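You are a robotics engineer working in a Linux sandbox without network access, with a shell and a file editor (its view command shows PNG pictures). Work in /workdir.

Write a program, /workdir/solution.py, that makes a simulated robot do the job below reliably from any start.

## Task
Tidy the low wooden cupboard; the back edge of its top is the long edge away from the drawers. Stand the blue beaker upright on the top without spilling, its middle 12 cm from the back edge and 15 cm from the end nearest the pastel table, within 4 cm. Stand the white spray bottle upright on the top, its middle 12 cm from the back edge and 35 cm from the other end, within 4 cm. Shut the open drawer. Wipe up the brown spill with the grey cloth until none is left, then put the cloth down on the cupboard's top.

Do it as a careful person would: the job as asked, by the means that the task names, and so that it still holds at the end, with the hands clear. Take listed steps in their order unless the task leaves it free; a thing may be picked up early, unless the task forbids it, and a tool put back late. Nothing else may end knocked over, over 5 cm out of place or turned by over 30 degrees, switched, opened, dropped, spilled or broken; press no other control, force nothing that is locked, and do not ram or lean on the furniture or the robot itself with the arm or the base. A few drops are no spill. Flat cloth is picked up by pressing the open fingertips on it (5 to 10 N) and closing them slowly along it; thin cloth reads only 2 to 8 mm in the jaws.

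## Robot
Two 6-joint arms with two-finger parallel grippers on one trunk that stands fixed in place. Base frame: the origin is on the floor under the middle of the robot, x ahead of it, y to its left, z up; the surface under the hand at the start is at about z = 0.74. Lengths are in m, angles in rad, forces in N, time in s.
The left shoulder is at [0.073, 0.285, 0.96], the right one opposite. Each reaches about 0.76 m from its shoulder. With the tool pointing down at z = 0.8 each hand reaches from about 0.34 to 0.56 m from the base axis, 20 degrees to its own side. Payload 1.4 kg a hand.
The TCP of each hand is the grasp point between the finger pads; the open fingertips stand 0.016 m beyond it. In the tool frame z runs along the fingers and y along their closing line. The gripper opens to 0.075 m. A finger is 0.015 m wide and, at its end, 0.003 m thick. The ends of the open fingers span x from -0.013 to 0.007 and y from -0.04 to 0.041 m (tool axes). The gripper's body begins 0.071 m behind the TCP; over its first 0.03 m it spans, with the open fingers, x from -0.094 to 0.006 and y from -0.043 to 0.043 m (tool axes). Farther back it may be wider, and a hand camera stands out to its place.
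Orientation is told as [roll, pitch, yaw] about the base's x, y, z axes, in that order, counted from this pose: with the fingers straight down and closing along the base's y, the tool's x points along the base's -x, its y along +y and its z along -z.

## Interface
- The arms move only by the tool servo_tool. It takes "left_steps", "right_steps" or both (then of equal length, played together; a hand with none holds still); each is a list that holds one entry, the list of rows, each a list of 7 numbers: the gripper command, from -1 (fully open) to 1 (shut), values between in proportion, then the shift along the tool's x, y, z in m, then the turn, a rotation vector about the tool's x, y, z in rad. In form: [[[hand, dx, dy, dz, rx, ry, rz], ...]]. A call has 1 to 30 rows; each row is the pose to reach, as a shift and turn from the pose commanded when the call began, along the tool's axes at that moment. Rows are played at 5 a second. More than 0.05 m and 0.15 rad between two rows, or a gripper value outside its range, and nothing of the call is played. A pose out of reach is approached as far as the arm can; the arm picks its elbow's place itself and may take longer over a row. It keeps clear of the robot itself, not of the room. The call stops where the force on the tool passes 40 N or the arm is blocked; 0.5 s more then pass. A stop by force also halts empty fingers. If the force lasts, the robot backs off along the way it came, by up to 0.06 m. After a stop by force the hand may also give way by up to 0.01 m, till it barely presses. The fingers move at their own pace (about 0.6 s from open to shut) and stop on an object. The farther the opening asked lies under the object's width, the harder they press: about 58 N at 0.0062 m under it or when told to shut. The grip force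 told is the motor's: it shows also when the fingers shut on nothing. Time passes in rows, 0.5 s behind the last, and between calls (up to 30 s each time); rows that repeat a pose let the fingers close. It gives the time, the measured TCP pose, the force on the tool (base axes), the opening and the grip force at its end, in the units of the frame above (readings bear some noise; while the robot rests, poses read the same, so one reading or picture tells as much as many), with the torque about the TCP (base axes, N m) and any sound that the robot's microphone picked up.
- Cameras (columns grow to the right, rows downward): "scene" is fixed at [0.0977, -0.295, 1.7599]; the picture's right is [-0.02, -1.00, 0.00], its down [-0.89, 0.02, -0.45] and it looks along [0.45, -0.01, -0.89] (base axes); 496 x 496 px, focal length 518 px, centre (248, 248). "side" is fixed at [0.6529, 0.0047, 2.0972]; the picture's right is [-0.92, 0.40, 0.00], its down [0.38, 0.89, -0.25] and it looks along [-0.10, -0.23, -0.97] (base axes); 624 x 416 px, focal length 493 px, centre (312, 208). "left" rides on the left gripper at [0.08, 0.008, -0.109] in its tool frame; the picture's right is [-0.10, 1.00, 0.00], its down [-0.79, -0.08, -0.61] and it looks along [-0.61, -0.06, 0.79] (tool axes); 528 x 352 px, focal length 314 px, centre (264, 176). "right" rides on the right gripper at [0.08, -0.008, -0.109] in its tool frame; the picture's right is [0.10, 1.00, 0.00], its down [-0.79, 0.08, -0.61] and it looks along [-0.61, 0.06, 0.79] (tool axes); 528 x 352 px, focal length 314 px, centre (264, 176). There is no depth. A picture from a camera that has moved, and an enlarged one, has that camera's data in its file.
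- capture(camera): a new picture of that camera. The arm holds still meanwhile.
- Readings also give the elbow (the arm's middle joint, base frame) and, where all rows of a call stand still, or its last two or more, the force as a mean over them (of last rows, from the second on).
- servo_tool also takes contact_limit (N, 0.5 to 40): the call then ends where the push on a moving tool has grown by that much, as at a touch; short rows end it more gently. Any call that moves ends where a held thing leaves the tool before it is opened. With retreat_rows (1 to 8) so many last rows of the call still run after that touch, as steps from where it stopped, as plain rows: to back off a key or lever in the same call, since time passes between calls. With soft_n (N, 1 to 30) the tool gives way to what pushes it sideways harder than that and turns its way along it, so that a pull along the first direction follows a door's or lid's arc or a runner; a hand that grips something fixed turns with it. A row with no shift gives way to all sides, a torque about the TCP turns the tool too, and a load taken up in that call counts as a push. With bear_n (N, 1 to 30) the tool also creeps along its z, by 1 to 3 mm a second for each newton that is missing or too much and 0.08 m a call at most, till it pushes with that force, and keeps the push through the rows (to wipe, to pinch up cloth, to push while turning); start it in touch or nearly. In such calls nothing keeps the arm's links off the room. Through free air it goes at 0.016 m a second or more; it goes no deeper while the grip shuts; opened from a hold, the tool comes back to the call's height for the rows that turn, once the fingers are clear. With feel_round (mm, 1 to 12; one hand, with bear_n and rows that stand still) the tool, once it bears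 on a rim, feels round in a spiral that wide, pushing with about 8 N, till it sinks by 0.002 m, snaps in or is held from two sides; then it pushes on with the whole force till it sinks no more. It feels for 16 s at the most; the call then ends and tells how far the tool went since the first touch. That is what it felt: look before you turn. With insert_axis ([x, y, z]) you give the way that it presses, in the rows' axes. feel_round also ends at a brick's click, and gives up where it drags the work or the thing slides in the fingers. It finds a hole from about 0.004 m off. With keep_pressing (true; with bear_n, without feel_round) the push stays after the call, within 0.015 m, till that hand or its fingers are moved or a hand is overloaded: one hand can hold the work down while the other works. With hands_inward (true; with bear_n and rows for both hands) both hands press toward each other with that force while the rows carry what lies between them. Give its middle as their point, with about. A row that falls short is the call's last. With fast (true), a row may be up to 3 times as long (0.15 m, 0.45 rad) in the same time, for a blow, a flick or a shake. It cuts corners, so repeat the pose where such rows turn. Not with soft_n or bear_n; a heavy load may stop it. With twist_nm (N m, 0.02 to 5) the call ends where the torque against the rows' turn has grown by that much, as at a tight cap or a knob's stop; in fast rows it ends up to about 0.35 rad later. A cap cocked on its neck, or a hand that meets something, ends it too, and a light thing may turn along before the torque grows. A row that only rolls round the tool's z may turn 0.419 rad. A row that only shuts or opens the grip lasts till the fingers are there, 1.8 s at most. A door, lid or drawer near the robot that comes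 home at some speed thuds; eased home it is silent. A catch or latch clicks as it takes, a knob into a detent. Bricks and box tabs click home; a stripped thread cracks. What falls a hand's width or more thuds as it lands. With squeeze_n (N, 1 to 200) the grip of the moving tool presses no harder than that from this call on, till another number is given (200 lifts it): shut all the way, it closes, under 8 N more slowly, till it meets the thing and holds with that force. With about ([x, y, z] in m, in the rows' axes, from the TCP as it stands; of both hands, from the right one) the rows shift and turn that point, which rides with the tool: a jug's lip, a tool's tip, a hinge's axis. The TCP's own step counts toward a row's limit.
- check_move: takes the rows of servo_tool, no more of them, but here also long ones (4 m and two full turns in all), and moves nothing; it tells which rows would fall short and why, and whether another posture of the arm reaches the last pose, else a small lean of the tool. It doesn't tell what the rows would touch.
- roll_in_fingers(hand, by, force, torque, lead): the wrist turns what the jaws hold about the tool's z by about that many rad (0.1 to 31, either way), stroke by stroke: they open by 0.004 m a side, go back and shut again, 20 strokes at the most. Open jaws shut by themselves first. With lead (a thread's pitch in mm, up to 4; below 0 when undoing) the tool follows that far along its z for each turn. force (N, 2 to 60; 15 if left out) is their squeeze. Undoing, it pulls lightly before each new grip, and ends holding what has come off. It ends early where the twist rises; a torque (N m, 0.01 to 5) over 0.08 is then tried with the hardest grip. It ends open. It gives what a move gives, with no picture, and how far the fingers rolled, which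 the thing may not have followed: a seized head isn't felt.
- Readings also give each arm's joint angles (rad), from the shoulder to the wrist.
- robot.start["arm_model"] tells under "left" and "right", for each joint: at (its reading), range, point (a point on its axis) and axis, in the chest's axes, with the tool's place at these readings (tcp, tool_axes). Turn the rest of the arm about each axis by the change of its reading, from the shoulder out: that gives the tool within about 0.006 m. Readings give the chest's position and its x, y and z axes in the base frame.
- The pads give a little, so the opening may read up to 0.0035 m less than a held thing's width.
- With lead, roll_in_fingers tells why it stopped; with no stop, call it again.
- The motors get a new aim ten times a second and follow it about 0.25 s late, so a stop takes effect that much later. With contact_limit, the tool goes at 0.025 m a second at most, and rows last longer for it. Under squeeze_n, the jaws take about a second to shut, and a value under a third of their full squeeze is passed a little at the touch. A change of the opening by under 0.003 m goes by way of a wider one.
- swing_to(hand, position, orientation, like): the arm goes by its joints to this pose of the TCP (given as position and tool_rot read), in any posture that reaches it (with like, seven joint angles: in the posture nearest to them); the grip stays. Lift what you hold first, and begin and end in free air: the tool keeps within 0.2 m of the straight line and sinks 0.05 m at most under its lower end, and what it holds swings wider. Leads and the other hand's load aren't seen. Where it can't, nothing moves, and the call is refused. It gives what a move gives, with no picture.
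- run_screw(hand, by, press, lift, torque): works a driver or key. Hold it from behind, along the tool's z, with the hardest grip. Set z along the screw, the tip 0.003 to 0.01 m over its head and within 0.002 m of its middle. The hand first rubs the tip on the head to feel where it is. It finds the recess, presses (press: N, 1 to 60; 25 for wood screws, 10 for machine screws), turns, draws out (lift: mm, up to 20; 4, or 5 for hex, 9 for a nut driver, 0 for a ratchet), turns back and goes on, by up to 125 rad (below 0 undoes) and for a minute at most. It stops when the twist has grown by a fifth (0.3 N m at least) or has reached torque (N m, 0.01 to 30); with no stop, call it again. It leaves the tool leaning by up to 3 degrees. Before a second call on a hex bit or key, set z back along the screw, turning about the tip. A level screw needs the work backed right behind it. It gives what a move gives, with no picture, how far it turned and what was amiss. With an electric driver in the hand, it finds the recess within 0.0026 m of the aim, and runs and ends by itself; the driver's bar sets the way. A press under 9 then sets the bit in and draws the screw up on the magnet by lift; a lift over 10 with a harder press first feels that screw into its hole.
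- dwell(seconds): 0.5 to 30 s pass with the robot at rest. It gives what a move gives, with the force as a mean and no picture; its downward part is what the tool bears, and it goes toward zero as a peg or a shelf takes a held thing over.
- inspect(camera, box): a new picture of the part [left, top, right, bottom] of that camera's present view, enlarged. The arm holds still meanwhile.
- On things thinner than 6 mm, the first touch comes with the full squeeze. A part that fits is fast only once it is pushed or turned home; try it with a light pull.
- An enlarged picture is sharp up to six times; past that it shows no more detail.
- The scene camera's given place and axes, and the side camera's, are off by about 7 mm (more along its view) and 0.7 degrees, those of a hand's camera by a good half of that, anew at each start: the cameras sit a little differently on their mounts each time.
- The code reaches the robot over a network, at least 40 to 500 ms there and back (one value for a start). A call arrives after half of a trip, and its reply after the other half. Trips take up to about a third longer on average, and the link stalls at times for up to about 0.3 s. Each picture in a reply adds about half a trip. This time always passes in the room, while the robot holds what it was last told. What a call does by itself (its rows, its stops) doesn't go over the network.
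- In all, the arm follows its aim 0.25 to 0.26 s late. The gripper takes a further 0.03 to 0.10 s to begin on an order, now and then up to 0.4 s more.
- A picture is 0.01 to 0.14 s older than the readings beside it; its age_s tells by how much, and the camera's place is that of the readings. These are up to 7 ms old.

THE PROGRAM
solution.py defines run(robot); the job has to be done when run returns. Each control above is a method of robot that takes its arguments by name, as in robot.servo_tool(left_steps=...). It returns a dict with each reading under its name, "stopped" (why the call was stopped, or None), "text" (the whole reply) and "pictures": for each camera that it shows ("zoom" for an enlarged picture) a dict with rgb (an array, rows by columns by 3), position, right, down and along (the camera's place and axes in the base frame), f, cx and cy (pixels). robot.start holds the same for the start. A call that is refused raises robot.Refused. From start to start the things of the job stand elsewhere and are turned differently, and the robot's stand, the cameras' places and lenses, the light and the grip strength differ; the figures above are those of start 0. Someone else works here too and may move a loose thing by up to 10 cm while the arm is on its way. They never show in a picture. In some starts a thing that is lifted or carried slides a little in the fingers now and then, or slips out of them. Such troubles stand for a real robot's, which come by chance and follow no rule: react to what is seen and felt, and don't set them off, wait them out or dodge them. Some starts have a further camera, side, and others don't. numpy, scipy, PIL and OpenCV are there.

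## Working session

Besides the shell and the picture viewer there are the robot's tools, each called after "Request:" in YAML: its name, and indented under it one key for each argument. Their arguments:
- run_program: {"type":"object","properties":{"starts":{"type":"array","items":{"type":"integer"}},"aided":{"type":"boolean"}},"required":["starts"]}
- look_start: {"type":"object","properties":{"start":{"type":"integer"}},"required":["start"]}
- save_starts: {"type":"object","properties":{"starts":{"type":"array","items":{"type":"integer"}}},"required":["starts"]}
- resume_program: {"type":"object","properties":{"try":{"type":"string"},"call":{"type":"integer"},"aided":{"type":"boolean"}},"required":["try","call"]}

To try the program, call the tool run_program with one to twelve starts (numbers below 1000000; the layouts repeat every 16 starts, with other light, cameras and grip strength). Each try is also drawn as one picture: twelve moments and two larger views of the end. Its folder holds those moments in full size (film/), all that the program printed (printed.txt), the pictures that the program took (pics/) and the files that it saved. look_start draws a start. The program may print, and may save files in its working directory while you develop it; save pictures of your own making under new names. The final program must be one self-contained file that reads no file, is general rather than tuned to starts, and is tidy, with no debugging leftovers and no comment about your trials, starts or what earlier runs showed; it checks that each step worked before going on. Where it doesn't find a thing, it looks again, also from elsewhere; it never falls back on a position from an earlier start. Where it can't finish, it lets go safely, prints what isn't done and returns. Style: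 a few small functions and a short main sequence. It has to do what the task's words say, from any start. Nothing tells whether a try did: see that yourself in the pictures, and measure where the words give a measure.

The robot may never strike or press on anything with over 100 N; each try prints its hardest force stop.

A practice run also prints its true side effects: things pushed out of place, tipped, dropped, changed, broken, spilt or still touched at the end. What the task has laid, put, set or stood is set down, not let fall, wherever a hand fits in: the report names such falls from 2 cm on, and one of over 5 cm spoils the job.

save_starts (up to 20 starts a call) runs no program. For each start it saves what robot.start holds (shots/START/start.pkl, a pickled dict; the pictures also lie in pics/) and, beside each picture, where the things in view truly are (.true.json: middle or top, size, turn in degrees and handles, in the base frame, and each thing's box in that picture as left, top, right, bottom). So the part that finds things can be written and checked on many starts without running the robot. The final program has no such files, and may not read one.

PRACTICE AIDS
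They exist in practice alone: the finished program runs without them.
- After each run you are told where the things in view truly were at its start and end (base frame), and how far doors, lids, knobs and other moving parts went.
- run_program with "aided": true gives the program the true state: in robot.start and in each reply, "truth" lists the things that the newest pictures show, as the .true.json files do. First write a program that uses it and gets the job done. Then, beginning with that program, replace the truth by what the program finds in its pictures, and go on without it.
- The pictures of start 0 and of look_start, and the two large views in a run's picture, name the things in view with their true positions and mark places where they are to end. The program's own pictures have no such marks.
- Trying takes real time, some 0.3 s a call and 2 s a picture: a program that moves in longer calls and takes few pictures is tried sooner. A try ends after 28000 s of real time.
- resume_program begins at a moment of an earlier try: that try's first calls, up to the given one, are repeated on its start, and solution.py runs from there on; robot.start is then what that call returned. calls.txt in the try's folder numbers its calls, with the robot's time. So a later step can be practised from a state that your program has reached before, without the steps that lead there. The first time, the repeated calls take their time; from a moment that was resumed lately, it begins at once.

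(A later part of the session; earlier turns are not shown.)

Request:
run_program:
  starts: [50,67,18,150,148,149,24,17,26]

```text
start 50: the program ran to its end; ended at 259 s after 85 calls; force stops 0; side effects: none; picture: runs/042_start50/film.png
truly, at the start (base frame, m): water beaker middle [0.509, -0.489, 0.805], turned -16.0 degrees; low cupboard top top [0.576, -0.293, 0.74], turned -135.0 degrees; cleaning spray middle [0.794, -0.265, 0.875], turned -9.0 degrees; top low cupboard drawer middle [0.442, -0.159, 0.355], slid to 0.1 (shut 0.0, open 0.365); dusting rag middle [0.708, -0.031, 0.743]; sponge middle [0.342, -0.465, 0.756]; right low cupboard door middle [0.251, -0.284, 0.61], turned to 0.0 degrees (shut 0.0, open 108.0); lid middle [0.006, -0.701, 0.877], turned -135.0 degrees
truly, at the end (base frame, m): water beaker middle [0.509, -0.489, 0.805], turned -16.0 degrees; low cupboard top top [0.576, -0.293, 0.74], turned -135.0 degrees; cleaning spray middle [0.794, -0.265, 0.875], turned -9.0 degrees; top low cupboard drawer middle [0.513, -0.23, 0.355], slid to -0.0 (shut 0.0, open 0.365); dusting rag middle [0.67, -0.105, 0.751]
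truly, parts that move: top low cupboard drawer slides from 0 (shut) to 365 (open) mm: 100 at the start, -0 to 100 on the way, -0 at the end; right low cupboard door turns from 0 (shut) to 108 (open) degrees: 0 at the start, 0 to 0 on the way, 0 at the end; left low cupboard door turns from 0 (shut) to 108 (open) degrees: 0 at the start, 0 to 0 on the way, 0 at the end; cleaning spray trigger turns from 0 (shut) to 20 (open) degrees: -0 at the start, -0 to -0 on the way, -0 at the end
Trouble: no free way for the arm
Done: shut the drawer
Done: wipe up the spill and put the cloth down

start 67: the program ran to its end; ended at 246 s after 84 calls; force stops 0; side effects: none; picture: runs/042_start67/film.png
truly, at the start (base frame, m): water beaker middle [0.549, -0.459, 0.805], turned -172.0 degrees; low cupboard top top [0.576, -0.293, 0.74], turned -135.0 degrees; cleaning spray middle [0.816, -0.276, 0.875], turned 155.0 degrees; top low cupboard drawer middle [0.442, -0.159, 0.355], slid to 0.1 (shut 0.0, open 0.365); dusting rag middle [0.708, -0.031, 0.743]; sponge middle [0.337, -0.47, 0.756]
truly, at the end (base frame, m): water beaker middle [0.549, -0.459, 0.805], turned -172.0 degrees; low cupboard top top [0.576, -0.293, 0.74], turned -135.0 degrees; cleaning spray middle [0.816, -0.276, 0.875], turned 155.0 degrees; top low cupboard drawer middle [0.513, -0.23, 0.355], slid to -0.0 (shut 0.0, open 0.365); dusting rag middle [0.661, -0.101, 0.755]
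truly, parts that move: top low cupboard drawer slides from 0 (shut) to 365 (open) mm: 100 at the start, -0 to 100 on the way, -0 at the end; left low cupboard door turns from 0 (shut) to 108 (open) degrees: 0 at the start, 0 to 0 on the way, 0 at the end; right low cupboard door turns from 0 (shut) to 108 (open) degrees: 0 at the start, 0 to 0 on the way, 0 at the end; bottom low cupboard drawer slides from 0 (shut) to 365 (open) mm: 0 at the start, 0 to 0 on the way, 0 at the end; cleaning spray trigger turns from 0 (shut) to 20 (open) degrees: -0 at the start, -0 to -0 on the way, -0 at the end
Done: shut the drawer
Done: wipe up the spill and put the cloth down

start 18: the program ran to its end; ended at 211 s after 80 calls; force stops 0; side effects: none; picture: runs/042_start18/film.png
truly, at the start (base frame, m): water beaker middle [0.509, -0.489, 0.805], turned -16.0 degrees; low cupboard top top [0.576, -0.293, 0.74], turned -135.0 degrees; cleaning spray middle [0.794, -0.265, 0.875], turned -9.0 degrees; top low cupboard drawer middle [0.442, -0.159, 0.355], slid to 0.1 (shut 0.0, open 0.365); dusting rag middle [0.708, -0.031, 0.743]; sponge middle [0.342, -0.465, 0.756]; right low cupboard door middle [0.251, -0.284, 0.61], turned to 0.0 degrees (shut 0.0, open 108.0)
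truly, at the end (base frame, m): water beaker middle [0.509, -0.489, 0.805], turned -16.0 degrees; low cupboard top top [0.576, -0.293, 0.74], turned -135.0 degrees; cleaning spray middle [0.794, -0.265, 0.875], turned -9.0 degrees; top low cupboard drawer middle [0.513, -0.23, 0.355], slid to -0.0 (shut 0.0, open 0.365); dusting rag middle [0.674, -0.084, 0.753]
truly, parts that move: top low cupboard drawer slides from 0 (shut) to 365 (open) mm: 100 at the start, -0 to 100 on the way, -0 at the end; right low cupboard door turns from 0 (shut) to 108 (open) degrees: 0 at the start, 0 to 0 on the way, 0 at the end; cleaning spray trigger turns from 0 (shut) to 20 (open) degrees: -0 at the start, -0 to -0 on the way, -0 at the end; left low cupboard door turns from 0 (shut) to 108 (open) degrees: 0 at the start, 0 to 0 on the way, 0 at the end
Done: shut the drawer
Done: wipe up the spill and put the cloth down

start 150: the program ran to its end; ended at 218 s after 93 calls; force stops 0; side effects: none; picture: runs/042_start150/film.png
truly, at the start (base frame, m): water beaker middle [0.251, -0.696, 0.805], turned -136.0 degrees; low cupboard top top [0.3, -0.515, 0.74], turned 180.0 degrees; cleaning spray middle [0.589, -0.638, 0.875], turned 19.0 degrees; top low cupboard drawer middle [0.3, -0.325, 0.355], slid to 0.1 (shut 0.0, open 0.365); dusting rag middle [0.578, -0.423, 0.743]; sponge middle [0.185, -0.47, 0.756]
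truly, at the end (base frame, m): water beaker middle [0.251, -0.696, 0.805], turned -136.0 degrees; low cupboard top top [0.3, -0.515, 0.74], turned 180.0 degrees; cleaning spray middle [0.589, -0.638, 0.875], turned 19.0 degrees; top low cupboard drawer middle [0.3, -0.425, 0.355], slid to -0.0 (shut 0.0, open 0.365); dusting rag middle [0.561, -0.435, 0.751]; sponge middle [0.175, -0.472, 0.756]
truly, parts that move: top low cupboard drawer slides from 0 (shut) to 365 (open) mm: 100 at the start, -0 to 100 on the way, -0 at the end; cleaning spray trigger turns from 0 (shut) to 20 (open) degrees: -0 at the start, -0 to -0 on the way, -0 at the end; left low cupboard door turns from 0 (shut) to 108 (open) degrees: 0 at the start, 0 to 0 on the way, 0 at the end; right low cupboard door turns from 0 (shut) to 108 (open) degrees: 0 at the start, 0 to 0 on the way, 0 at the end; bottom low cupboard drawer slides from 0 (shut) to 365 (open) mm: 0 at the start, 0 to 0 on the way, 0 at the end
Done: shut the drawer
Done: wipe up the spill and put the cloth down

start 148: the program ran to its end; ended at 198 s after 93 calls; force stops 0; side effects: none; picture: runs/042_start148/film.png
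truly, at the start (base frame, m): water beaker middle [0.174, -0.652, 0.805], turned 43.0 degrees; low cupboard top top [0.3, -0.515, 0.74], turned -180.0 degrees; cleaning spray middle [0.544, -0.632, 0.875], turned -139.0 degrees; top low cupboard drawer middle [0.3, -0.325, 0.355], slid to 0.1 (shut 0.0, open 0.365); dusting rag middle [0.578, -0.422, 0.743]; sponge middle [0.017, -0.47, 0.756]
truly, at the end (base frame, m): water beaker middle [0.174, -0.652, 0.805], turned 43.0 degrees; low cupboard top top [0.3, -0.515, 0.74], turned -180.0 degrees; cleaning spray middle [0.544, -0.632, 0.875], turned -139.0 degrees; top low cupboard drawer middle [0.3, -0.425, 0.355], slid to -0.0 (shut 0.0, open 0.365); dusting rag middle [0.574, -0.416, 0.749]
truly, parts that move: top low cupboard drawer slides from 0 (shut) to 365 (open) mm: 100 at the start, -0 to 100 on the way, -0 at the end; left low cupboard door turns from 0 (shut) to 108 (open) degrees: 0 at the start, 0 to 0 on the way, 0 at the end; right low cupboard door turns from 0 (shut) to 108 (open) degrees: 0 at the start, 0 to 0 on the way, 0 at the end; cleaning spray trigger turns from 0 (shut) to 20 (open) degrees: -0 at the start, -0 to -0 on the way, -0 at the end
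Done: shut the drawer
Done: wipe up the spill and put the cloth down

start 149: the program ran to its end; ended at 232 s after 92 calls; force stops 0; side effects: none; picture: runs/042_start149/film.png
truly, at the start (base frame, m): water beaker middle [0.194, -0.591, 0.805], turned -82.0 degrees; low cupboard top top [0.3, -0.515, 0.74], turned -180.0 degrees; cleaning spray middle [0.514, -0.697, 0.875], turned 163.0 degrees; top low cupboard drawer middle [0.3, -0.325, 0.355], slid to 0.1 (shut 0.0, open 0.365); dusting rag middle [0.578, -0.422, 0.743]; sponge middle [0.005, -0.47, 0.756]; cleaning spray trigger middle [0.549, -0.708, 0.965], turned to -0.0 degrees (shut 0.0, open 20.0)
truly, at the end (base frame, m): water beaker middle [0.194, -0.591, 0.805], turned -82.0 degrees; low cupboard top top [0.3, -0.515, 0.74], turned -180.0 degrees; cleaning spray middle [0.514, -0.697, 0.875], turned 163.0 degrees; top low cupboard drawer middle [0.3, -0.425, 0.355], slid to -0.0 (shut 0.0, open 0.365); dusting rag middle [0.54, -0.444, 0.755]; sponge middle [0.005, -0.47, 0.756]
truly, parts that move: top low cupboard drawer slides from 0 (shut) to 365 (open) mm: 100 at the start, -0 to 100 on the way, -0 at the end; cleaning spray trigger turns from 0 (shut) to 20 (open) degrees: -0 at the start, -0 to -0 on the way, -0 at the end; left low cupboard door turns from 0 (shut) to 108 (open) degrees: 0 at the start, 0 to 0 on the way, 0 at the end; right low cupboard door turns from 0 (shut) to 108 (open) degrees: 0 at the start, 0 to 0 on the way, 0 at the end; bottom low cupboard drawer slides from 0 (shut) to 365 (open) mm: 0 at the start, 0 to 0 on the way, 0 at the end
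Done: shut the drawer
Done: wipe up the spill and put the cloth down

start 24: the program ran to its end; ended at 212 s after 86 calls; force stops 0; side effects: none; picture: runs/042_start24/film.png
truly, at the start (base frame, m): water beaker middle [0.575, -0.541, 0.805], turned 29.0 degrees; low cupboard top top [0.576, -0.364, 0.74], turned -135.0 degrees; cleaning spray middle [0.824, -0.208, 0.875], turned -145.0 degrees; top low cupboard drawer middle [0.442, -0.23, 0.355], slid to 0.1 (shut 0.0, open 0.365); dusting rag middle [0.708, -0.102, 0.743]; spare rice jar middle [0.006, -0.772, 0.807], turned -135.0 degrees; sponge middle [0.437, -0.508, 0.756]; right low cupboard door middle [0.251, -0.355, 0.61], turned to 0.0 degrees (shut 0.0, open 108.0); grimy pastel middle [-0.134, -0.742, 0.751], turned -49.0 degrees; lid middle [-0.049, -0.884, 0.852], turned -135.0 degrees
truly, at the end (base frame, m): water beaker middle [0.575, -0.541, 0.805], turned 29.0 degrees; low cupboard top top [0.576, -0.364, 0.74], turned -135.0 degrees; cleaning spray middle [0.824, -0.208, 0.875], turned -145.0 degrees; top low cupboard drawer middle [0.513, -0.3, 0.355], slid to -0.0 (shut 0.0, open 0.365); dusting rag middle [0.675, -0.129, 0.748]
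truly, parts that move: top low cupboard drawer slides from 0 (shut) to 365 (open) mm: 100 at the start, -0 to 100 on the way, -0 at the end; right low cupboard door turns from 0 (shut) to 108 (open) degrees: 0 at the start, 0 to 0 on the way, 0 at the end; left low cupboard door turns from 0 (shut) to 108 (open) degrees: 0 at the start, 0 to 0 on the way, 0 at the end; bottom low cupboard drawer slides from 0 (shut) to 365 (open) mm: 0 at the start, 0 to 0 on the way, 0 at the end; cleaning spray trigger turns from 0 (shut) to 20 (open) degrees: -0 at the start, -0 to -0 on the way, -0 at the end
Done: shut the drawer
Done: wipe up the spill and put the cloth down

start 17: the program ran to its end; ended at 193 s after 88 calls; force stops 0; side effects: none; picture: runs/042_start17/film.png
truly, at the start (base frame, m): water beaker middle [0.697, 0.473, 0.805], turned 16.0 degrees; low cupboard top top [0.506, 0.435, 0.74], turned -45.0 degrees; cleaning spray middle [0.355, 0.828, 0.875], turned -115.0 degrees; top low cupboard drawer middle [0.371, 0.301, 0.355], slid to 0.1 (shut 0.0, open 0.365); dusting rag middle [0.243, 0.566, 0.743]; left low cupboard door middle [0.181, 0.425, 0.61], turned to 0.0 degrees (shut 0.0, open 108.0); sponge middle [0.595, 0.241, 0.756]; right low cupboard door middle [0.496, 0.11, 0.61], turned to 0.0 degrees (shut 0.0, open 108.0)
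truly, at the end (base frame, m): water beaker middle [0.697, 0.473, 0.805], turned 16.0 degrees; low cupboard top top [0.506, 0.435, 0.74], turned -45.0 degrees; cleaning spray middle [0.355, 0.828, 0.875], turned -115.0 degrees; top low cupboard drawer middle [0.442, 0.371, 0.355], slid to -0.0 (shut 0.0, open 0.365); dusting rag middle [0.305, 0.525, 0.755]
truly, parts that move: top low cupboard drawer slides from 0 (shut) to 365 (open) mm: 100 at the start, -0 to 100 on the way, -0 at the end; left low cupboard door turns from 0 (shut) to 108 (open) degrees: 0 at the start, 0 to 0 on the way, 0 at the end; right low cupboard door turns from 0 (shut) to 108 (open) degrees: 0 at the start, 0 to 0 on the way, 0 at the end; cleaning spray trigger turns from 0 (shut) to 20 (open) degrees: -0 at the start, -0 to -0 on the way, -0 at the end
Done: shut the drawer
Done: wipe up the spill and put the cloth down

start 26: the program ran to its end; ended at 219 s after 91 calls; force stops 0; side effects: none; picture: runs/042_start26/film.png
truly, at the start (base frame, m): water beaker middle [0.631, -0.565, 0.805], turned -62.0 degrees; low cupboard top top [0.506, -0.435, 0.74], turned -135.0 degrees; cleaning spray middle [0.772, -0.385, 0.875], turned 63.0 degrees; top low cupboard drawer middle [0.371, -0.301, 0.355], slid to 0.1 (shut 0.0, open 0.365); dusting rag middle [0.637, -0.173, 0.743]; sponge middle [0.366, -0.511, 0.756]; right low cupboard door middle [0.181, -0.425, 0.61], turned to 0.0 degrees (shut 0.0, open 108.0)
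truly, at the end (base frame, m): water beaker middle [0.631, -0.565, 0.805], turned -62.0 degrees; low cupboard top top [0.506, -0.435, 0.74], turned -135.0 degrees; cleaning spray middle [0.772, -0.385, 0.875], turned 63.0 degrees; top low cupboard drawer middle [0.442, -0.371, 0.355], slid to 0.0006 (shut 0.0, open 0.365); dusting rag middle [0.608, -0.185, 0.751]
truly, parts that move: top low cupboard drawer slides from 0 (shut) to 365 (open) mm: 100 at the start, 0.6 to 100 on the way, 0.6 at the end; right low cupboard door turns from 0 (shut) to 108 (open) degrees: 0 at the start, 0 to 0 on the way, 0 at the end; cleaning spray trigger turns from 0 (shut) to 20 (open) degrees: -0 at the start, -0 to -0 on the way, -0 at the end; left low cupboard door turns from 0 (shut) to 108 (open) degrees: 0 at the start, 0 to 0 on the way, 0 at the end; bottom low cupboard drawer slides from 0 (shut) to 365 (open) mm: 0 at the start, 0 to 0 on the way, 0 at the end
Done: shut the drawer
Done: wipe up the spill and put the cloth down
```

```bash
cd /workdir/runs; grep -c leant 042*/trace.txt; for s in 50 67 18; do grep -n "STEP shut" -A48 042_start$s/trace.txt | sed '/STEP wipe/,$d' | grep -v "PIC\|spot\|push left" | cut -c1-235; done
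```

```text
042_start148/trace.txt:0
042_start149/trace.txt:0
042_start150/trace.txt:0
042_start17/trace.txt:0
042_start18/trace.txt:0
042_start24/trace.txt:0
042_start26/trace.txt:0
042_start50/trace.txt:0
042_start67/trace.txt:0
12:STEP shut the drawer
14-drawer edge 0.4392745 0.096
21-plan push right -0.0122 [ 0.      0.42    0.0628  0.     -1.6329  0.3953  0.5907 -1.9228] hard [216. 283. 446. 713.] elbow [0.99 1.05 1.14 1.23] slack [0.16 0.17 0.16 0.11] bend [0.37 0.36 0.34 0.31] trunk [0.02] room [0.027, -0.004
22-plan push right 0.0164 [ 0.1753  0.4552 -0.1631  0.0074 -1.0097  0.0847  0.8896 -1.4443] hard [ 431.  437.  851. 1531.] elbow [2.05 1.98 1.89 1.77] slack [0.41 0.41 0.32 0.18] bend [0.37 0.37 0.33 0.25] trunk [0.02] room [0.034, 0.0
23-TROUBLE no free way for the arm
24-    r 1 t 62.3 [0.236, -0.4821, 1.1462] err [-1. -0. -1.] F [0.5, 0.5, 0.9] gap 0.0751 q [-0.8  -0.75  2.    0.76 -0.   -0.  ] lag [-1.  1.  0.  6. -2. -2.]   
26-drawer edge 0.4401796 0.096
33-plan push right -0.0007 [-0.1333  0.46    1.2     0.5208 -0.639   0.6212  0.8747 -0.7352] hard [212. 362. 489. 562.] elbow [1.   1.08 1.04 0.91] slack [0.23 0.23 0.18 0.1 ] bend [0.44 0.42 0.4  0.37] trunk [0.02] room [0.062, 0.03, 
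34-plan push right 0.015 [ 0.1517  0.4593 -0.6577  0.0348 -1.8894 -0.0345  0.749  -2.3695] hard [ 306.  393.  669. 1251.] elbow [1.93 1.75 1.66 1.63] slack [0.45 0.4  0.31 0.18] bend [0.38 0.36 0.31 0.24] trunk [0.02] room [0.044, 0.02
35-    r 30 t 95.5 [0.4879, 0.1053, 0.8364] err [310. 226. 361.] F [-0.3, -0.6, 1.9] gap 0.0001 q [ 0.74  0.8   1.88 -0.74 -0.15  0.84] lag [-17. -12.  -7.   9.   8. -19.]   
36-    r 19 t 100.2 [0.1934, -0.1193, 0.4765] err [16.  1.  1.] F [0.1, 0.9, 2.9] gap 0.0001 q [ 0.88  1.54  1.92 -0.3  -0.05  0.46] lag [-35. -10. -18.  13. -21. -24.]   
37-    r 1 t 101.2 [0.1932, -0.1199, 0.4768] err [16.  1.  2.] F [-1.1, 1.0, 2.3] gap 0.0001 q [ 0.88  1.54  1.92 -0.3  -0.05  0.46] lag [-35. -10. -17.  15. -21. -24.]   
38-    r 1 t 102.3 [0.183, -0.1219, 0.4754] err [ 6. -1.  0.] F [0.8, -0.2, 1.5] gap 0.0001 q [ 0.9   1.55  1.93 -0.32 -0.03  0.46] lag [-42. -11. -13.   8. -24. -34.]   
39-    r 1 t 103.4 [0.1786, -0.1198, 0.4748] err [ 1.  1. -0.] F [0.6, -1.4, 2.9] gap 0.0001 q [ 0.91  1.55  1.93 -0.32 -0.02  0.47] lag [-42. -11. -14.   5. -20. -38.]   
40-    r 5 t 105.3 [0.1854, -0.1281, 0.4749] err [-2.  2. -0.] F [0.7, -0.8, 2.7] gap 0.0001 q [ 0.91  1.55  1.9  -0.25 -0.06  0.38] lag [-41. -11.  -5.  -9. -11. -27.]   
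41-    r 4 t 107.0 [0.1928, -0.1346, 0.4739] err [-1.  2. -1.] F [0.1, 0.3, 2.3] gap 0.0001 q [ 0.91  1.56  1.86 -0.19 -0.1   0.31] lag [-40.  -9. -10.  -3.  -8. -25.]   
42-    r 4 t 108.6 [0.2, -0.1413, 0.4736] err [-1.  2. -1.] F [0.2, -0.7, 1.7] gap 0.0001 q [ 0.91  1.57  1.82 -0.14 -0.15  0.25] lag [-39. -10. -10.  -4. -10. -23.]   
43-    r 4 t 110.4 [0.2056, -0.1456, 0.4735] err [-3.  5. -1.] F [-0.5, -0.4, 2.1] gap 0.0001 q [ 0.92  1.58  1.79 -0.1  -0.18  0.18] lag [-37. -10. -15.   3.   3. -18.]   
44-    r 3 t 112.0 [0.2065, -0.147, 0.4728] err [-8.  9. -2.] F [-1.9, 0.5, 4.0] gap 0.0001 q [ 0.92  1.59  1.77 -0.07 -0.19  0.13] lag [-32. -13. -10.  -2.  31. -10.]   
45-    r 3 t 113.5 [0.2065, -0.1485, 0.4731] err [-9.  9. -1.] F [-4.0, 3.8, 4.7] gap 0.0001 q [ 0.92  1.6   1.76 -0.06 -0.19  0.12] lag [-22. -15. -15.  -3.  85.   3.]   
46-    r 2 t 114.8 [0.2056, -0.1506, 0.4735] err [-10.   6.  -1.] F [-6.6, 6.5, 3.4] gap 0.0001 q [ 0.92  1.6   1.76 -0.05 -0.19  0.12] lag [-14. -18. -17.  -6. 132.  11.]   
47-    r 3 t 116.3 [0.2051, -0.1517, 0.4736] err [-11.   7.  -1.] F [-8.5, 7.2, 4.7] gap 0.0001 q [ 0.92  1.6   1.76 -0.04 -0.19  0.11] lag [ -7. -21. -17. -12. 185.  25.]   
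48-    r 2 t 117.6 [0.2052, -0.153, 0.4741] err [-11.   5.  -0.] F [-9.7, 9.2, 4.5] gap 0.0001 q [ 0.92  1.6   1.76 -0.04 -0.19  0.1 ] lag [  1. -22. -20. -18. 231.  33.]   
49-    r 3 t 119.0 [0.207, -0.1559, 0.474] err [-11.   3.  -1.] F [-13.4, 10.6, 4.4] gap 0.0001 q [ 0.92  1.6   1.76 -0.04 -0.21  0.09] lag [  6. -26. -21. -27. 271.  45.]   
50-    r 3 t 120.7 [0.2156, -0.1648, 0.4737] err [-4. -3. -1.] F [-12.5, 12.5, 0.8] gap 0.0001 q [ 0.91  1.61  1.75 -0.04 -0.26  0.06] lag [  1. -23. -19. -48. 281.  48.]   
51-    r 4 t 122.4 [0.2249, -0.1741, 0.4731] err [-3. -4. -1.] F [-10.2, 10.8, 2.0] gap 0.0001 q [ 0.91  1.63  1.73 -0.02 -0.32 -0.01] lag [ -1. -22. -18. -57. 265.  47.]   
52-    r 5 t 124.3 [0.2337, -0.1838, 0.4725] err [-4. -4. -1.] F [-9.7, 10.1, 2.8] gap 0.0001 q [ 0.92  1.66  1.7  -0.01 -0.39 -0.1 ] lag [ -2. -26. -16. -58. 258.  42.]   
53-    r 5 t 126.2 [0.2429, -0.1935, 0.4715] err [-4. -5. -2.] F [-11.2, 10.2, 0.4] gap 0.0001 q [ 0.92  1.69  1.69 -0.02 -0.46 -0.19] lag [ -1. -25. -11. -64. 245.  34.]   
54-    r 4 t 127.8 [0.2513, -0.2037, 0.4706] err [-4. -5. -2.] F [-9.7, 11.7, 2.9] gap 0.0001 q [ 0.92  1.72  1.66 -0.03 -0.53 -0.28] lag [ -1. -23. -15. -60. 228.  30.]   
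55-    r 4 t 129.6 [0.261, -0.2151, 0.469] err [-4. -7. -3.] F [-10.0, 8.2, 3.6] gap 0.0001 q [ 0.92  1.76  1.65 -0.06 -0.61 -0.38] lag [  0. -18. -18. -59. 205.  16.]   
56-    r 4 t 131.3 [0.2649, -0.2208, 0.4685] err [-10.  -1.  -3.] F [-17.9, 15.9, 5.7] gap 0.0001 q [ 0.93  1.79  1.65 -0.1  -0.64 -0.48] lag [ 13. -35.  -7. -29. 229.  27.]   ['heard: click']
57-    r 3 t 132.8 [0.2667, -0.2152, 0.4659] err [ 2.  6. -3.] F [-2.0, 0.8, 0.7] gap 0.0001 q [ 0.93  1.78  1.66 -0.12 -0.63 -0.49] lag [-37. -14.  -9. -17.  -8. -40.]   
58-    r 19 t 137.5 [0.1712, -0.1288, 0.4712] err [-6. -8. -4.] F [0.6, -0.5, -0.3] gap 0.0001 q [ 0.92  1.57  1.92 -0.3  -0.02  0.47] lag [-37.  12. -23.  25. -22. -42.]   
59-    r 30 t 145.2 [0.239, -0.2161, 1.1323] err [  42. -130.  -15.] F [0.1, 2.5, 2.1] gap 0.0751 q [ 0.37 -0.88  2.    0.97  0.12 -0.14] lag [-95. -29.   7.  -2.  78. -21.]   
60-    r 5 t 147.1 [0.1943, -0.097, 1.1512] err [ -3. -11.   4.] F [2.6, -3.4, -0.9] gap 0.0751 q [ 0.98 -0.79  2.01  0.76  0.02 -0.  ] lag [-24. -44.   9.  14.  16.  -2.]   
12:STEP shut the drawer
14-drawer edge 0.52890605 0.106
21-plan push right -0.0125 [ 0.      0.4201 -0.0178  0.0023 -1.5299  0.4425  0.6202 -1.8731] hard [219. 271. 455. 785.] elbow [1.01 1.05 1.15 1.27] slack [0.17 0.17 0.16 0.11] bend [0.37 0.36 0.34 0.31] trunk [0.02] room [0.023, -0.004
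22-plan push right 0.0159 [ 0.1508  0.4598 -0.5864  0.0161 -1.8218  0.0374  0.7708 -2.2919] hard [ 315.  394.  726. 1449.] elbow [1.95 1.79 1.71 1.69] slack [0.45 0.41 0.32 0.18] bend [0.37 0.36 0.31 0.23] trunk [0.02] room [0.044, 0.0
23-    r 30 t 65.9 [0.3815, 0.037, 0.7452] err [208. 156. 269.] F [-1.7, -2.1, 2.0] gap 0.0001 q [ 0.62  0.8   1.9  -0.15  0.41  0.54] lag [-10. -14.   3.  12.  -8. -17.]   
24-    r 18 t 70.7 [0.1746, -0.126, 0.4706] err [ 1. -7. -5.] F [1.4, 0.6, -5.1] gap 0.0001 q [ 0.91  1.57  1.94 -0.34 -0.02  0.44] lag [-15.  22. -12.   1.  -7. -22.]   
25-    r 1 t 71.9 [0.1736, -0.1266, 0.4706] err [ 0. -8. -5.] F [1.2, 0.5, -2.2] gap 0.0001 q [ 0.91  1.57  1.94 -0.35 -0.02  0.45] lag [-15.  22. -10.  -1.  -7. -20.]   
26-    r 1 t 73.1 [0.1754, -0.1188, 0.4751] err [ 2.  0. -1.] F [0.8, 0.4, -2.7] gap 0.0001 q [ 0.92  1.55  1.95 -0.35 -0.02  0.47] lag [-14.  19.  -9.  -8. -11. -16.]   
27-    r 5 t 75.2 [0.1847, -0.1282, 0.4759] err [1. 0. 0.] F [-1.9, -1.3, -1.9] gap 0.0001 q [ 0.92  1.55  1.91 -0.27 -0.06  0.37] lag [-16.  15.  -4.  -7.  -2. -16.]   
28-    r 5 t 77.3 [0.1991, -0.1331, 0.4768] err [5. 5. 1.] F [-0.6, 0.3, 0.9] gap 0.0001 q [ 0.92  1.55  1.87 -0.21 -0.13  0.27] lag [-18.   8.  -7. -11.  -4. -14.]   
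29-    r 4 t 79.1 [0.2102, -0.1385, 0.4781] err [7. 8. 3.] F [-0.1, 0.2, 2.2] gap 0.0001 q [ 0.92  1.55  1.83 -0.16 -0.18  0.19] lag [-19.  -0.  -8. -11.  -2. -15.]   
30-    r 4 t 81.0 [0.2195, -0.1467, 0.4786] err [8. 8. 3.] F [-0.2, -0.5, 2.8] gap 0.0001 q [ 0.92  1.57  1.8  -0.12 -0.24  0.12] lag [-19.  -1.  -6.  -8.  -5.  -9.]   
31-    r 4 t 83.0 [0.2253, -0.1523, 0.4786] err [ 5. 11.  4.] F [-1.0, -0.2, 3.3] gap 0.0001 q [ 0.92  1.58  1.78 -0.09 -0.27  0.05] lag [-19.  -8.  -5.  -3.  21.  -5.]   
32-    r 3 t 84.9 [0.225, -0.1529, 0.4762] err [-2. 16.  2.] F [-4.0, 3.5, 0.3] gap 0.0001 q [ 0.94  1.59  1.76 -0.08 -0.28 -0.  ] lag [-10. -10.  -3.  -6.  59.   0.]   
33-    r 2 t 86.3 [0.2248, -0.1545, 0.4767] err [-2. 15.  2.] F [-4.8, 5.7, 1.3] gap 0.0001 q [ 0.94  1.59  1.77 -0.08 -0.28 -0.  ] lag [ -2. -12.  -2. -15. 101.  12.]   
34-    r 2 t 87.8 [0.2247, -0.1553, 0.4768] err [-2. 14.  2.] F [-5.8, 6.6, 3.2] gap 0.0001 q [ 0.94  1.59  1.76 -0.08 -0.28 -0.  ] lag [  6. -13.  -6. -21. 144.  22.]   
35-    r 3 t 89.4 [0.2255, -0.1555, 0.4768] err [-3. 15.  2.] F [-8.9, 9.3, 2.9] gap 0.0001 q [ 0.94  1.6   1.76 -0.07 -0.29 -0.01] lag [ 13. -17. -12. -20. 196.  40.]   
36-    r 2 t 90.8 [0.226, -0.1565, 0.4769] err [-2. 14.  2.] F [-10.6, 12.6, 3.5] gap 0.0001 q [ 0.93  1.6   1.76 -0.07 -0.29 -0.02] lag [ 20. -20. -11. -36. 238.  46.]   
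37-    r 3 t 92.5 [0.2288, -0.1596, 0.4766] err [-1. 12.  2.] F [-11.2, 10.5, 3.6] gap 0.0001 q [ 0.93  1.6   1.76 -0.08 -0.31 -0.03] lag [ 26. -21. -11. -54. 272.  55.]   
38-    r 2 t 94.1 [0.2329, -0.1633, 0.4764] err [ 1. 11.  2.] F [-10.6, 12.6, 4.3] gap 0.0001 q [ 0.93  1.61  1.74 -0.06 -0.34 -0.06] lag [ 23. -18. -21. -41. 262.  50.]   
39-    r 2 t 95.8 [0.2364, -0.1675, 0.4762] err [ 1. 11.  2.] F [-12.9, 10.3, 7.7] gap 0.0001 q [ 0.93  1.62  1.74 -0.07 -0.36 -0.09] lag [ 24. -20. -13. -49. 259.  49.]   
40-    r 2 t 97.2 [0.2399, -0.171, 0.4761] err [ 0. 11.  2.] F [-11.2, 10.0, 4.5] gap 0.0001 q [ 0.93  1.63  1.74 -0.07 -0.39 -0.12] lag [ 25. -21. -14. -47. 252.  56.]   
41-    r 2 t 98.7 [0.2442, -0.175, 0.4757] err [ 1. 11.  2.] F [-11.4, 10.1, 2.6] gap 0.0001 q [ 0.94  1.64  1.73 -0.07 -0.42 -0.15] lag [ 27. -19. -14. -46. 244.  50.]   
42-    r 3 t 100.4 [0.2489, -0.1803, 0.4755] err [ 1. 10.  2.] F [-11.3, 10.4, 3.3] gap 0.0001 q [ 0.93  1.65  1.73 -0.09 -0.45 -0.22] lag [ 24. -22.  -8. -52. 248.  34.]   
43-    r 2 t 101.8 [0.2556, -0.1873, 0.4749] err [2. 8. 2.] F [-12.3, 9.7, 3.7] gap 0.0001 q [ 0.93  1.67  1.72 -0.1  -0.5  -0.26] lag [ 24. -18. -10. -54. 223.  35.]   
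44-    r 3 t 103.4 [0.261, -0.1931, 0.4744] err [2. 9. 1.] F [-11.6, 10.2, 2.5] gap 0.0001 q [ 0.93  1.69  1.71 -0.13 -0.54 -0.32] lag [ 25. -21.  -4. -57. 222.  33.]   
45-    r 2 t 105.0 [0.2668, -0.1988, 0.4736] err [3. 8. 1.] F [-11.0, 10.8, 3.8] gap 0.0001 q [ 0.93  1.72  1.7  -0.13 -0.59 -0.37] lag [ 22. -17. -18. -33. 209.  30.]   
46-    r 3 t 106.6 [0.2728, -0.2055, 0.4732] err [2. 8. 1.] F [-11.8, 10.7, 1.8] gap 0.0001 q [ 0.92  1.74  1.7  -0.18 -0.63 -0.44] lag [ 21. -20.  -8. -45. 206.  25.]   
47-    r 3 t 108.3 [0.2799, -0.2133, 0.4719] err [3. 7. 0.] F [-11.2, 10.3, 0.1] gap 0.0001 q [ 0.92  1.77  1.7  -0.23 -0.68 -0.52] lag [ 20. -13.  -9. -52. 186.  13.]   
48-    r 3 t 110.0 [0.2878, -0.2218, 0.4706] err [ 4.  6. -1.] F [-12.6, 10.1, 6.2] gap 0.0001 q [ 0.9   1.8   1.7  -0.31 -0.74 -0.62] lag [ 16. -12.  -6. -52. 177.   5.]   ['heard: click']
49-    r 3 t 111.6 [0.2872, -0.2195, 0.469] err [-1.  2. -2.] F [-2.2, 0.8, 1.2] gap 0.0001 q [ 0.9   1.8   1.7  -0.32 -0.72 -0.62] lag [-11.  14.  -3. -12.   9. -16.]   
50-    r 20 t 116.7 [0.1768, -0.1203, 0.4756] err [ 3. -1. -0.] F [0.6, 0.0, -2.4] gap 0.0001 q [ 0.92  1.55  1.94 -0.33 -0.02  0.45] lag [-21.  17. -16.  12. -11. -32.]   
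51-    r 30 t 124.8 [0.4044, -0.1716, 1.1768] err [207. -85.  29.] F [0.1, 0.3, -2.5] gap 0.0751 q [ 0.43 -0.29  1.66  0.66 -0.21  0.17] lag [-18. -33.  36. -16.  22.   7.]   
52-    r 18 t 129.3 [0.1915, -0.0951, 1.1494] err [-6. -9.  2.] F [1.5, -1.2, 3.0] gap 0.0751 q [ 1.02 -0.79  2.01  0.77 -0.03  0.01] lag [ 16. -39.   7.  21. -28.  10.]   
54-drawer edge 0.10720978 0.076
12:STEP shut the drawer
14-drawer edge 0.5309401 0.10200000000000001
21-plan push right -0.0027 [-0.1299  0.46    1.1393  0.6559 -0.4018  0.627   0.8534 -0.762 ] hard [245. 400. 504. 559.] elbow [1.11 1.11 1.04 0.88] slack [0.25 0.22 0.17 0.09] bend [0.45 0.43 0.4  0.37] trunk [0.02] room [0.062, 0.028,
22-plan push right 0.0166 [ 0.1504  0.4582 -0.4614  0.0269 -1.8782  0.0123  0.768  -2.3129] hard [ 285.  418.  721. 1307.] elbow [1.9  1.76 1.68 1.63] slack [0.45 0.4  0.31 0.18] bend [0.38 0.36 0.31 0.23] trunk [0.021] room [0.048, 0.
23-    r 30 t 63.5 [0.5301, -0.185, 0.8823] err [349. -70. 408.] F [1.2, -0.4, 3.1] gap 0.0002 q [ 0.2   0.35  2.17 -0.4   0.11  0.05] lag [ -9.  -7. -19.  17.  -7.  -5.]   
24-    r 24 t 68.9 [0.1892, -0.1135, 0.4748] err [8. 1. 1.] F [2.1, -0.7, 2.8] gap 0.0002 q [ 0.92  1.54  1.89 -0.28 -0.02  0.3 ] lag [-23.  -4. -12.  11.   3. -16.]   
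25-    r 1 t 69.8 [0.1889, -0.1138, 0.4749] err [7. 1. 1.] F [0.9, -0.4, 2.2] gap 0.0002 q [ 0.92  1.54  1.89 -0.28 -0.02  0.3 ] lag [-23.  -4. -12.  11.   3. -16.]   
26-    r 1 t 70.6 [0.1834, -0.114, 0.4738] err [ 2.  1. -0.] F [1.6, -0.5, 1.5] gap 0.0002 q [ 0.94  1.55  1.9  -0.29 -0.02  0.32] lag [-24.  -2. -14.   7.   3. -14.]   
27-    r 4 t 72.0 [0.1918, -0.1241, 0.4727] err [ 1. -0. -1.] F [0.2, 0.0, 2.0] gap 0.0002 q [ 0.94  1.56  1.86 -0.23 -0.08  0.24] lag [-22.   2. -13.   6.   2.  -8.]   
28-    r 4 t 73.5 [0.2017, -0.1329, 0.4724] err [ 1.  0. -1.] F [-0.3, -0.4, 2.8] gap 0.0002 q [ 0.94  1.57  1.83 -0.18 -0.14  0.17] lag [-21.   0. -10.  -3.   3.  -5.]   
29-    r 4 t 74.9 [0.2111, -0.1411, 0.4721] err [ 1.  2. -2.] F [-1.2, -0.1, 1.5] gap 0.0002 q [ 0.94  1.58  1.8  -0.14 -0.2   0.09] lag [-19.  -1.  -9.  -5.   6.  -3.]   
30-    r 4 t 76.3 [0.211, -0.142, 0.4702] err [-8.  9. -3.] F [-1.6, 2.2, 2.6] gap 0.0002 q [ 0.95  1.6   1.77 -0.1  -0.2   0.05] lag [-11.   0. -14.   4.  56.  15.]   
31-    r 3 t 77.6 [0.2102, -0.1441, 0.4702] err [-10.   8.  -3.] F [-5.2, 4.9, 4.4] gap 0.0002 q [ 0.95  1.6   1.76 -0.09 -0.2   0.04] lag [ -3.  -5. -16.  -3. 112.  31.]   
32-    r 2 t 78.6 [0.2094, -0.1459, 0.4705] err [-11.   6.  -3.] F [-5.8, 7.0, 2.3] gap 0.0002 q [ 0.95  1.6   1.77 -0.09 -0.2   0.04] lag [  5.  -8. -14. -15. 157.  44.]   
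33-    r 2 t 79.6 [0.2094, -0.1466, 0.4704] err [-11.   6.  -3.] F [-9.1, 9.2, 1.9] gap 0.0002 q [ 0.95  1.6   1.76 -0.08 -0.2   0.04] lag [ 12.  -9. -24. -16. 204.  54.]   
34-    r 3 t 80.8 [0.2095, -0.1482, 0.4706] err [-12.   5.  -3.] F [-10.5, 11.9, 2.4] gap 0.0002 q [ 0.95  1.6   1.76 -0.09 -0.2   0.02] lag [ 20. -12. -19. -33. 257.  62.]   
35-    r 2 t 81.9 [0.2117, -0.1514, 0.4706] err [-10.   2.  -3.] F [-10.7, 10.7, 2.4] gap 0.0002 q [ 0.95  1.61  1.76 -0.08 -0.22  0.02] lag [ 26. -12. -25. -40. 286.  69.]   
36-    r 3 t 83.1 [0.2207, -0.1608, 0.4704] err [-4. -5. -3.] F [-13.3, 11.7, -1.5] gap 0.0002 q [ 0.93  1.62  1.76 -0.1  -0.28 -0.02] lag [ 20. -13. -18. -72. 295.  66.]   
37-    r 4 t 84.5 [0.2305, -0.171, 0.4694] err [-3. -5. -4.] F [-10.1, 11.5, -2.0] gap 0.0002 q [ 0.93  1.64  1.73 -0.07 -0.35 -0.09] lag [ 20. -10. -24. -65. 282.  64.]   
38-    r 4 t 86.0 [0.2404, -0.1817, 0.4687] err [-4. -5. -4.] F [-11.4, 9.8, 0.7] gap 0.0002 q [ 0.93  1.67  1.7  -0.06 -0.42 -0.17] lag [ 20. -10. -23. -65. 273.  61.]   
39-    r 4 t 87.6 [0.2492, -0.1913, 0.4678] err [-4. -5. -4.] F [-12.2, 12.8, -1.0] gap 0.0002 q [ 0.93  1.7   1.68 -0.06 -0.48 -0.24] lag [ 19.  -9. -25. -55. 265.  58.]   
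40-    r 4 t 89.1 [0.258, -0.2011, 0.467] err [-5. -5. -4.] F [-11.4, 11.1, 0.4] gap 0.0002 q [ 0.93  1.74  1.66 -0.08 -0.55 -0.32] lag [ 21.  -9. -24. -51. 253.  51.]   
41-    r 3 t 90.3 [0.2671, -0.2115, 0.4661] err [-4. -7. -5.] F [-9.9, 8.9, 1.7] gap 0.0002 q [ 0.92  1.77  1.65 -0.11 -0.62 -0.4 ] lag [ 16.  -7. -22. -53. 235.  41.]   
42-    r 4 t 91.7 [0.2694, -0.2159, 0.4657] err [-11.  -1.  -5.] F [-17.6, 15.3, 5.8] gap 0.0002 q [ 0.92  1.79  1.65 -0.13 -0.65 -0.48] lag [ 35. -22. -12. -18. 258.  56.]   ['heard: click']
43-    r 3 t 93.0 [0.2714, -0.2101, 0.4626] err [ 2.  6. -3.] F [-0.1, 0.4, 1.2] gap 0.0002 q [ 0.93  1.79  1.64 -0.15 -0.64 -0.48] lag [-14.  -2. -14. -11.  13. -18.]   
44-    r 16 t 96.9 [0.1795, -0.1238, 0.4689] err [-2. -9. -5.] F [0.3, 0.4, -4.5] gap 0.0002 q [ 0.94  1.57  1.89 -0.29 -0.04  0.31] lag [-24.  22. -17.  12. -12. -20.]   
45-    r 30 t 104.1 [0.6221, 0.0716, 1.0637] err [425. 158. -84.] F [1.2, 0.9, -1.8] gap 0.0748 q [ 0.41  0.97  1.23 -1.11  0.68  0.3 ] lag [-6. 10. 11. -8. -5. 13.]   
46-    r 28 t 110.3 [0.1979, -0.0912, 1.1483] err [ 1. -5.  1.] F [2.1, -0.9, -1.3] gap 0.0748 q [ 0.98 -0.77  2.01  0.75  0.01  0.  ] lag [-21. -21.  11.  -3.  11.   5.]   
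48-drawer edge 0.07758351 0.07
```

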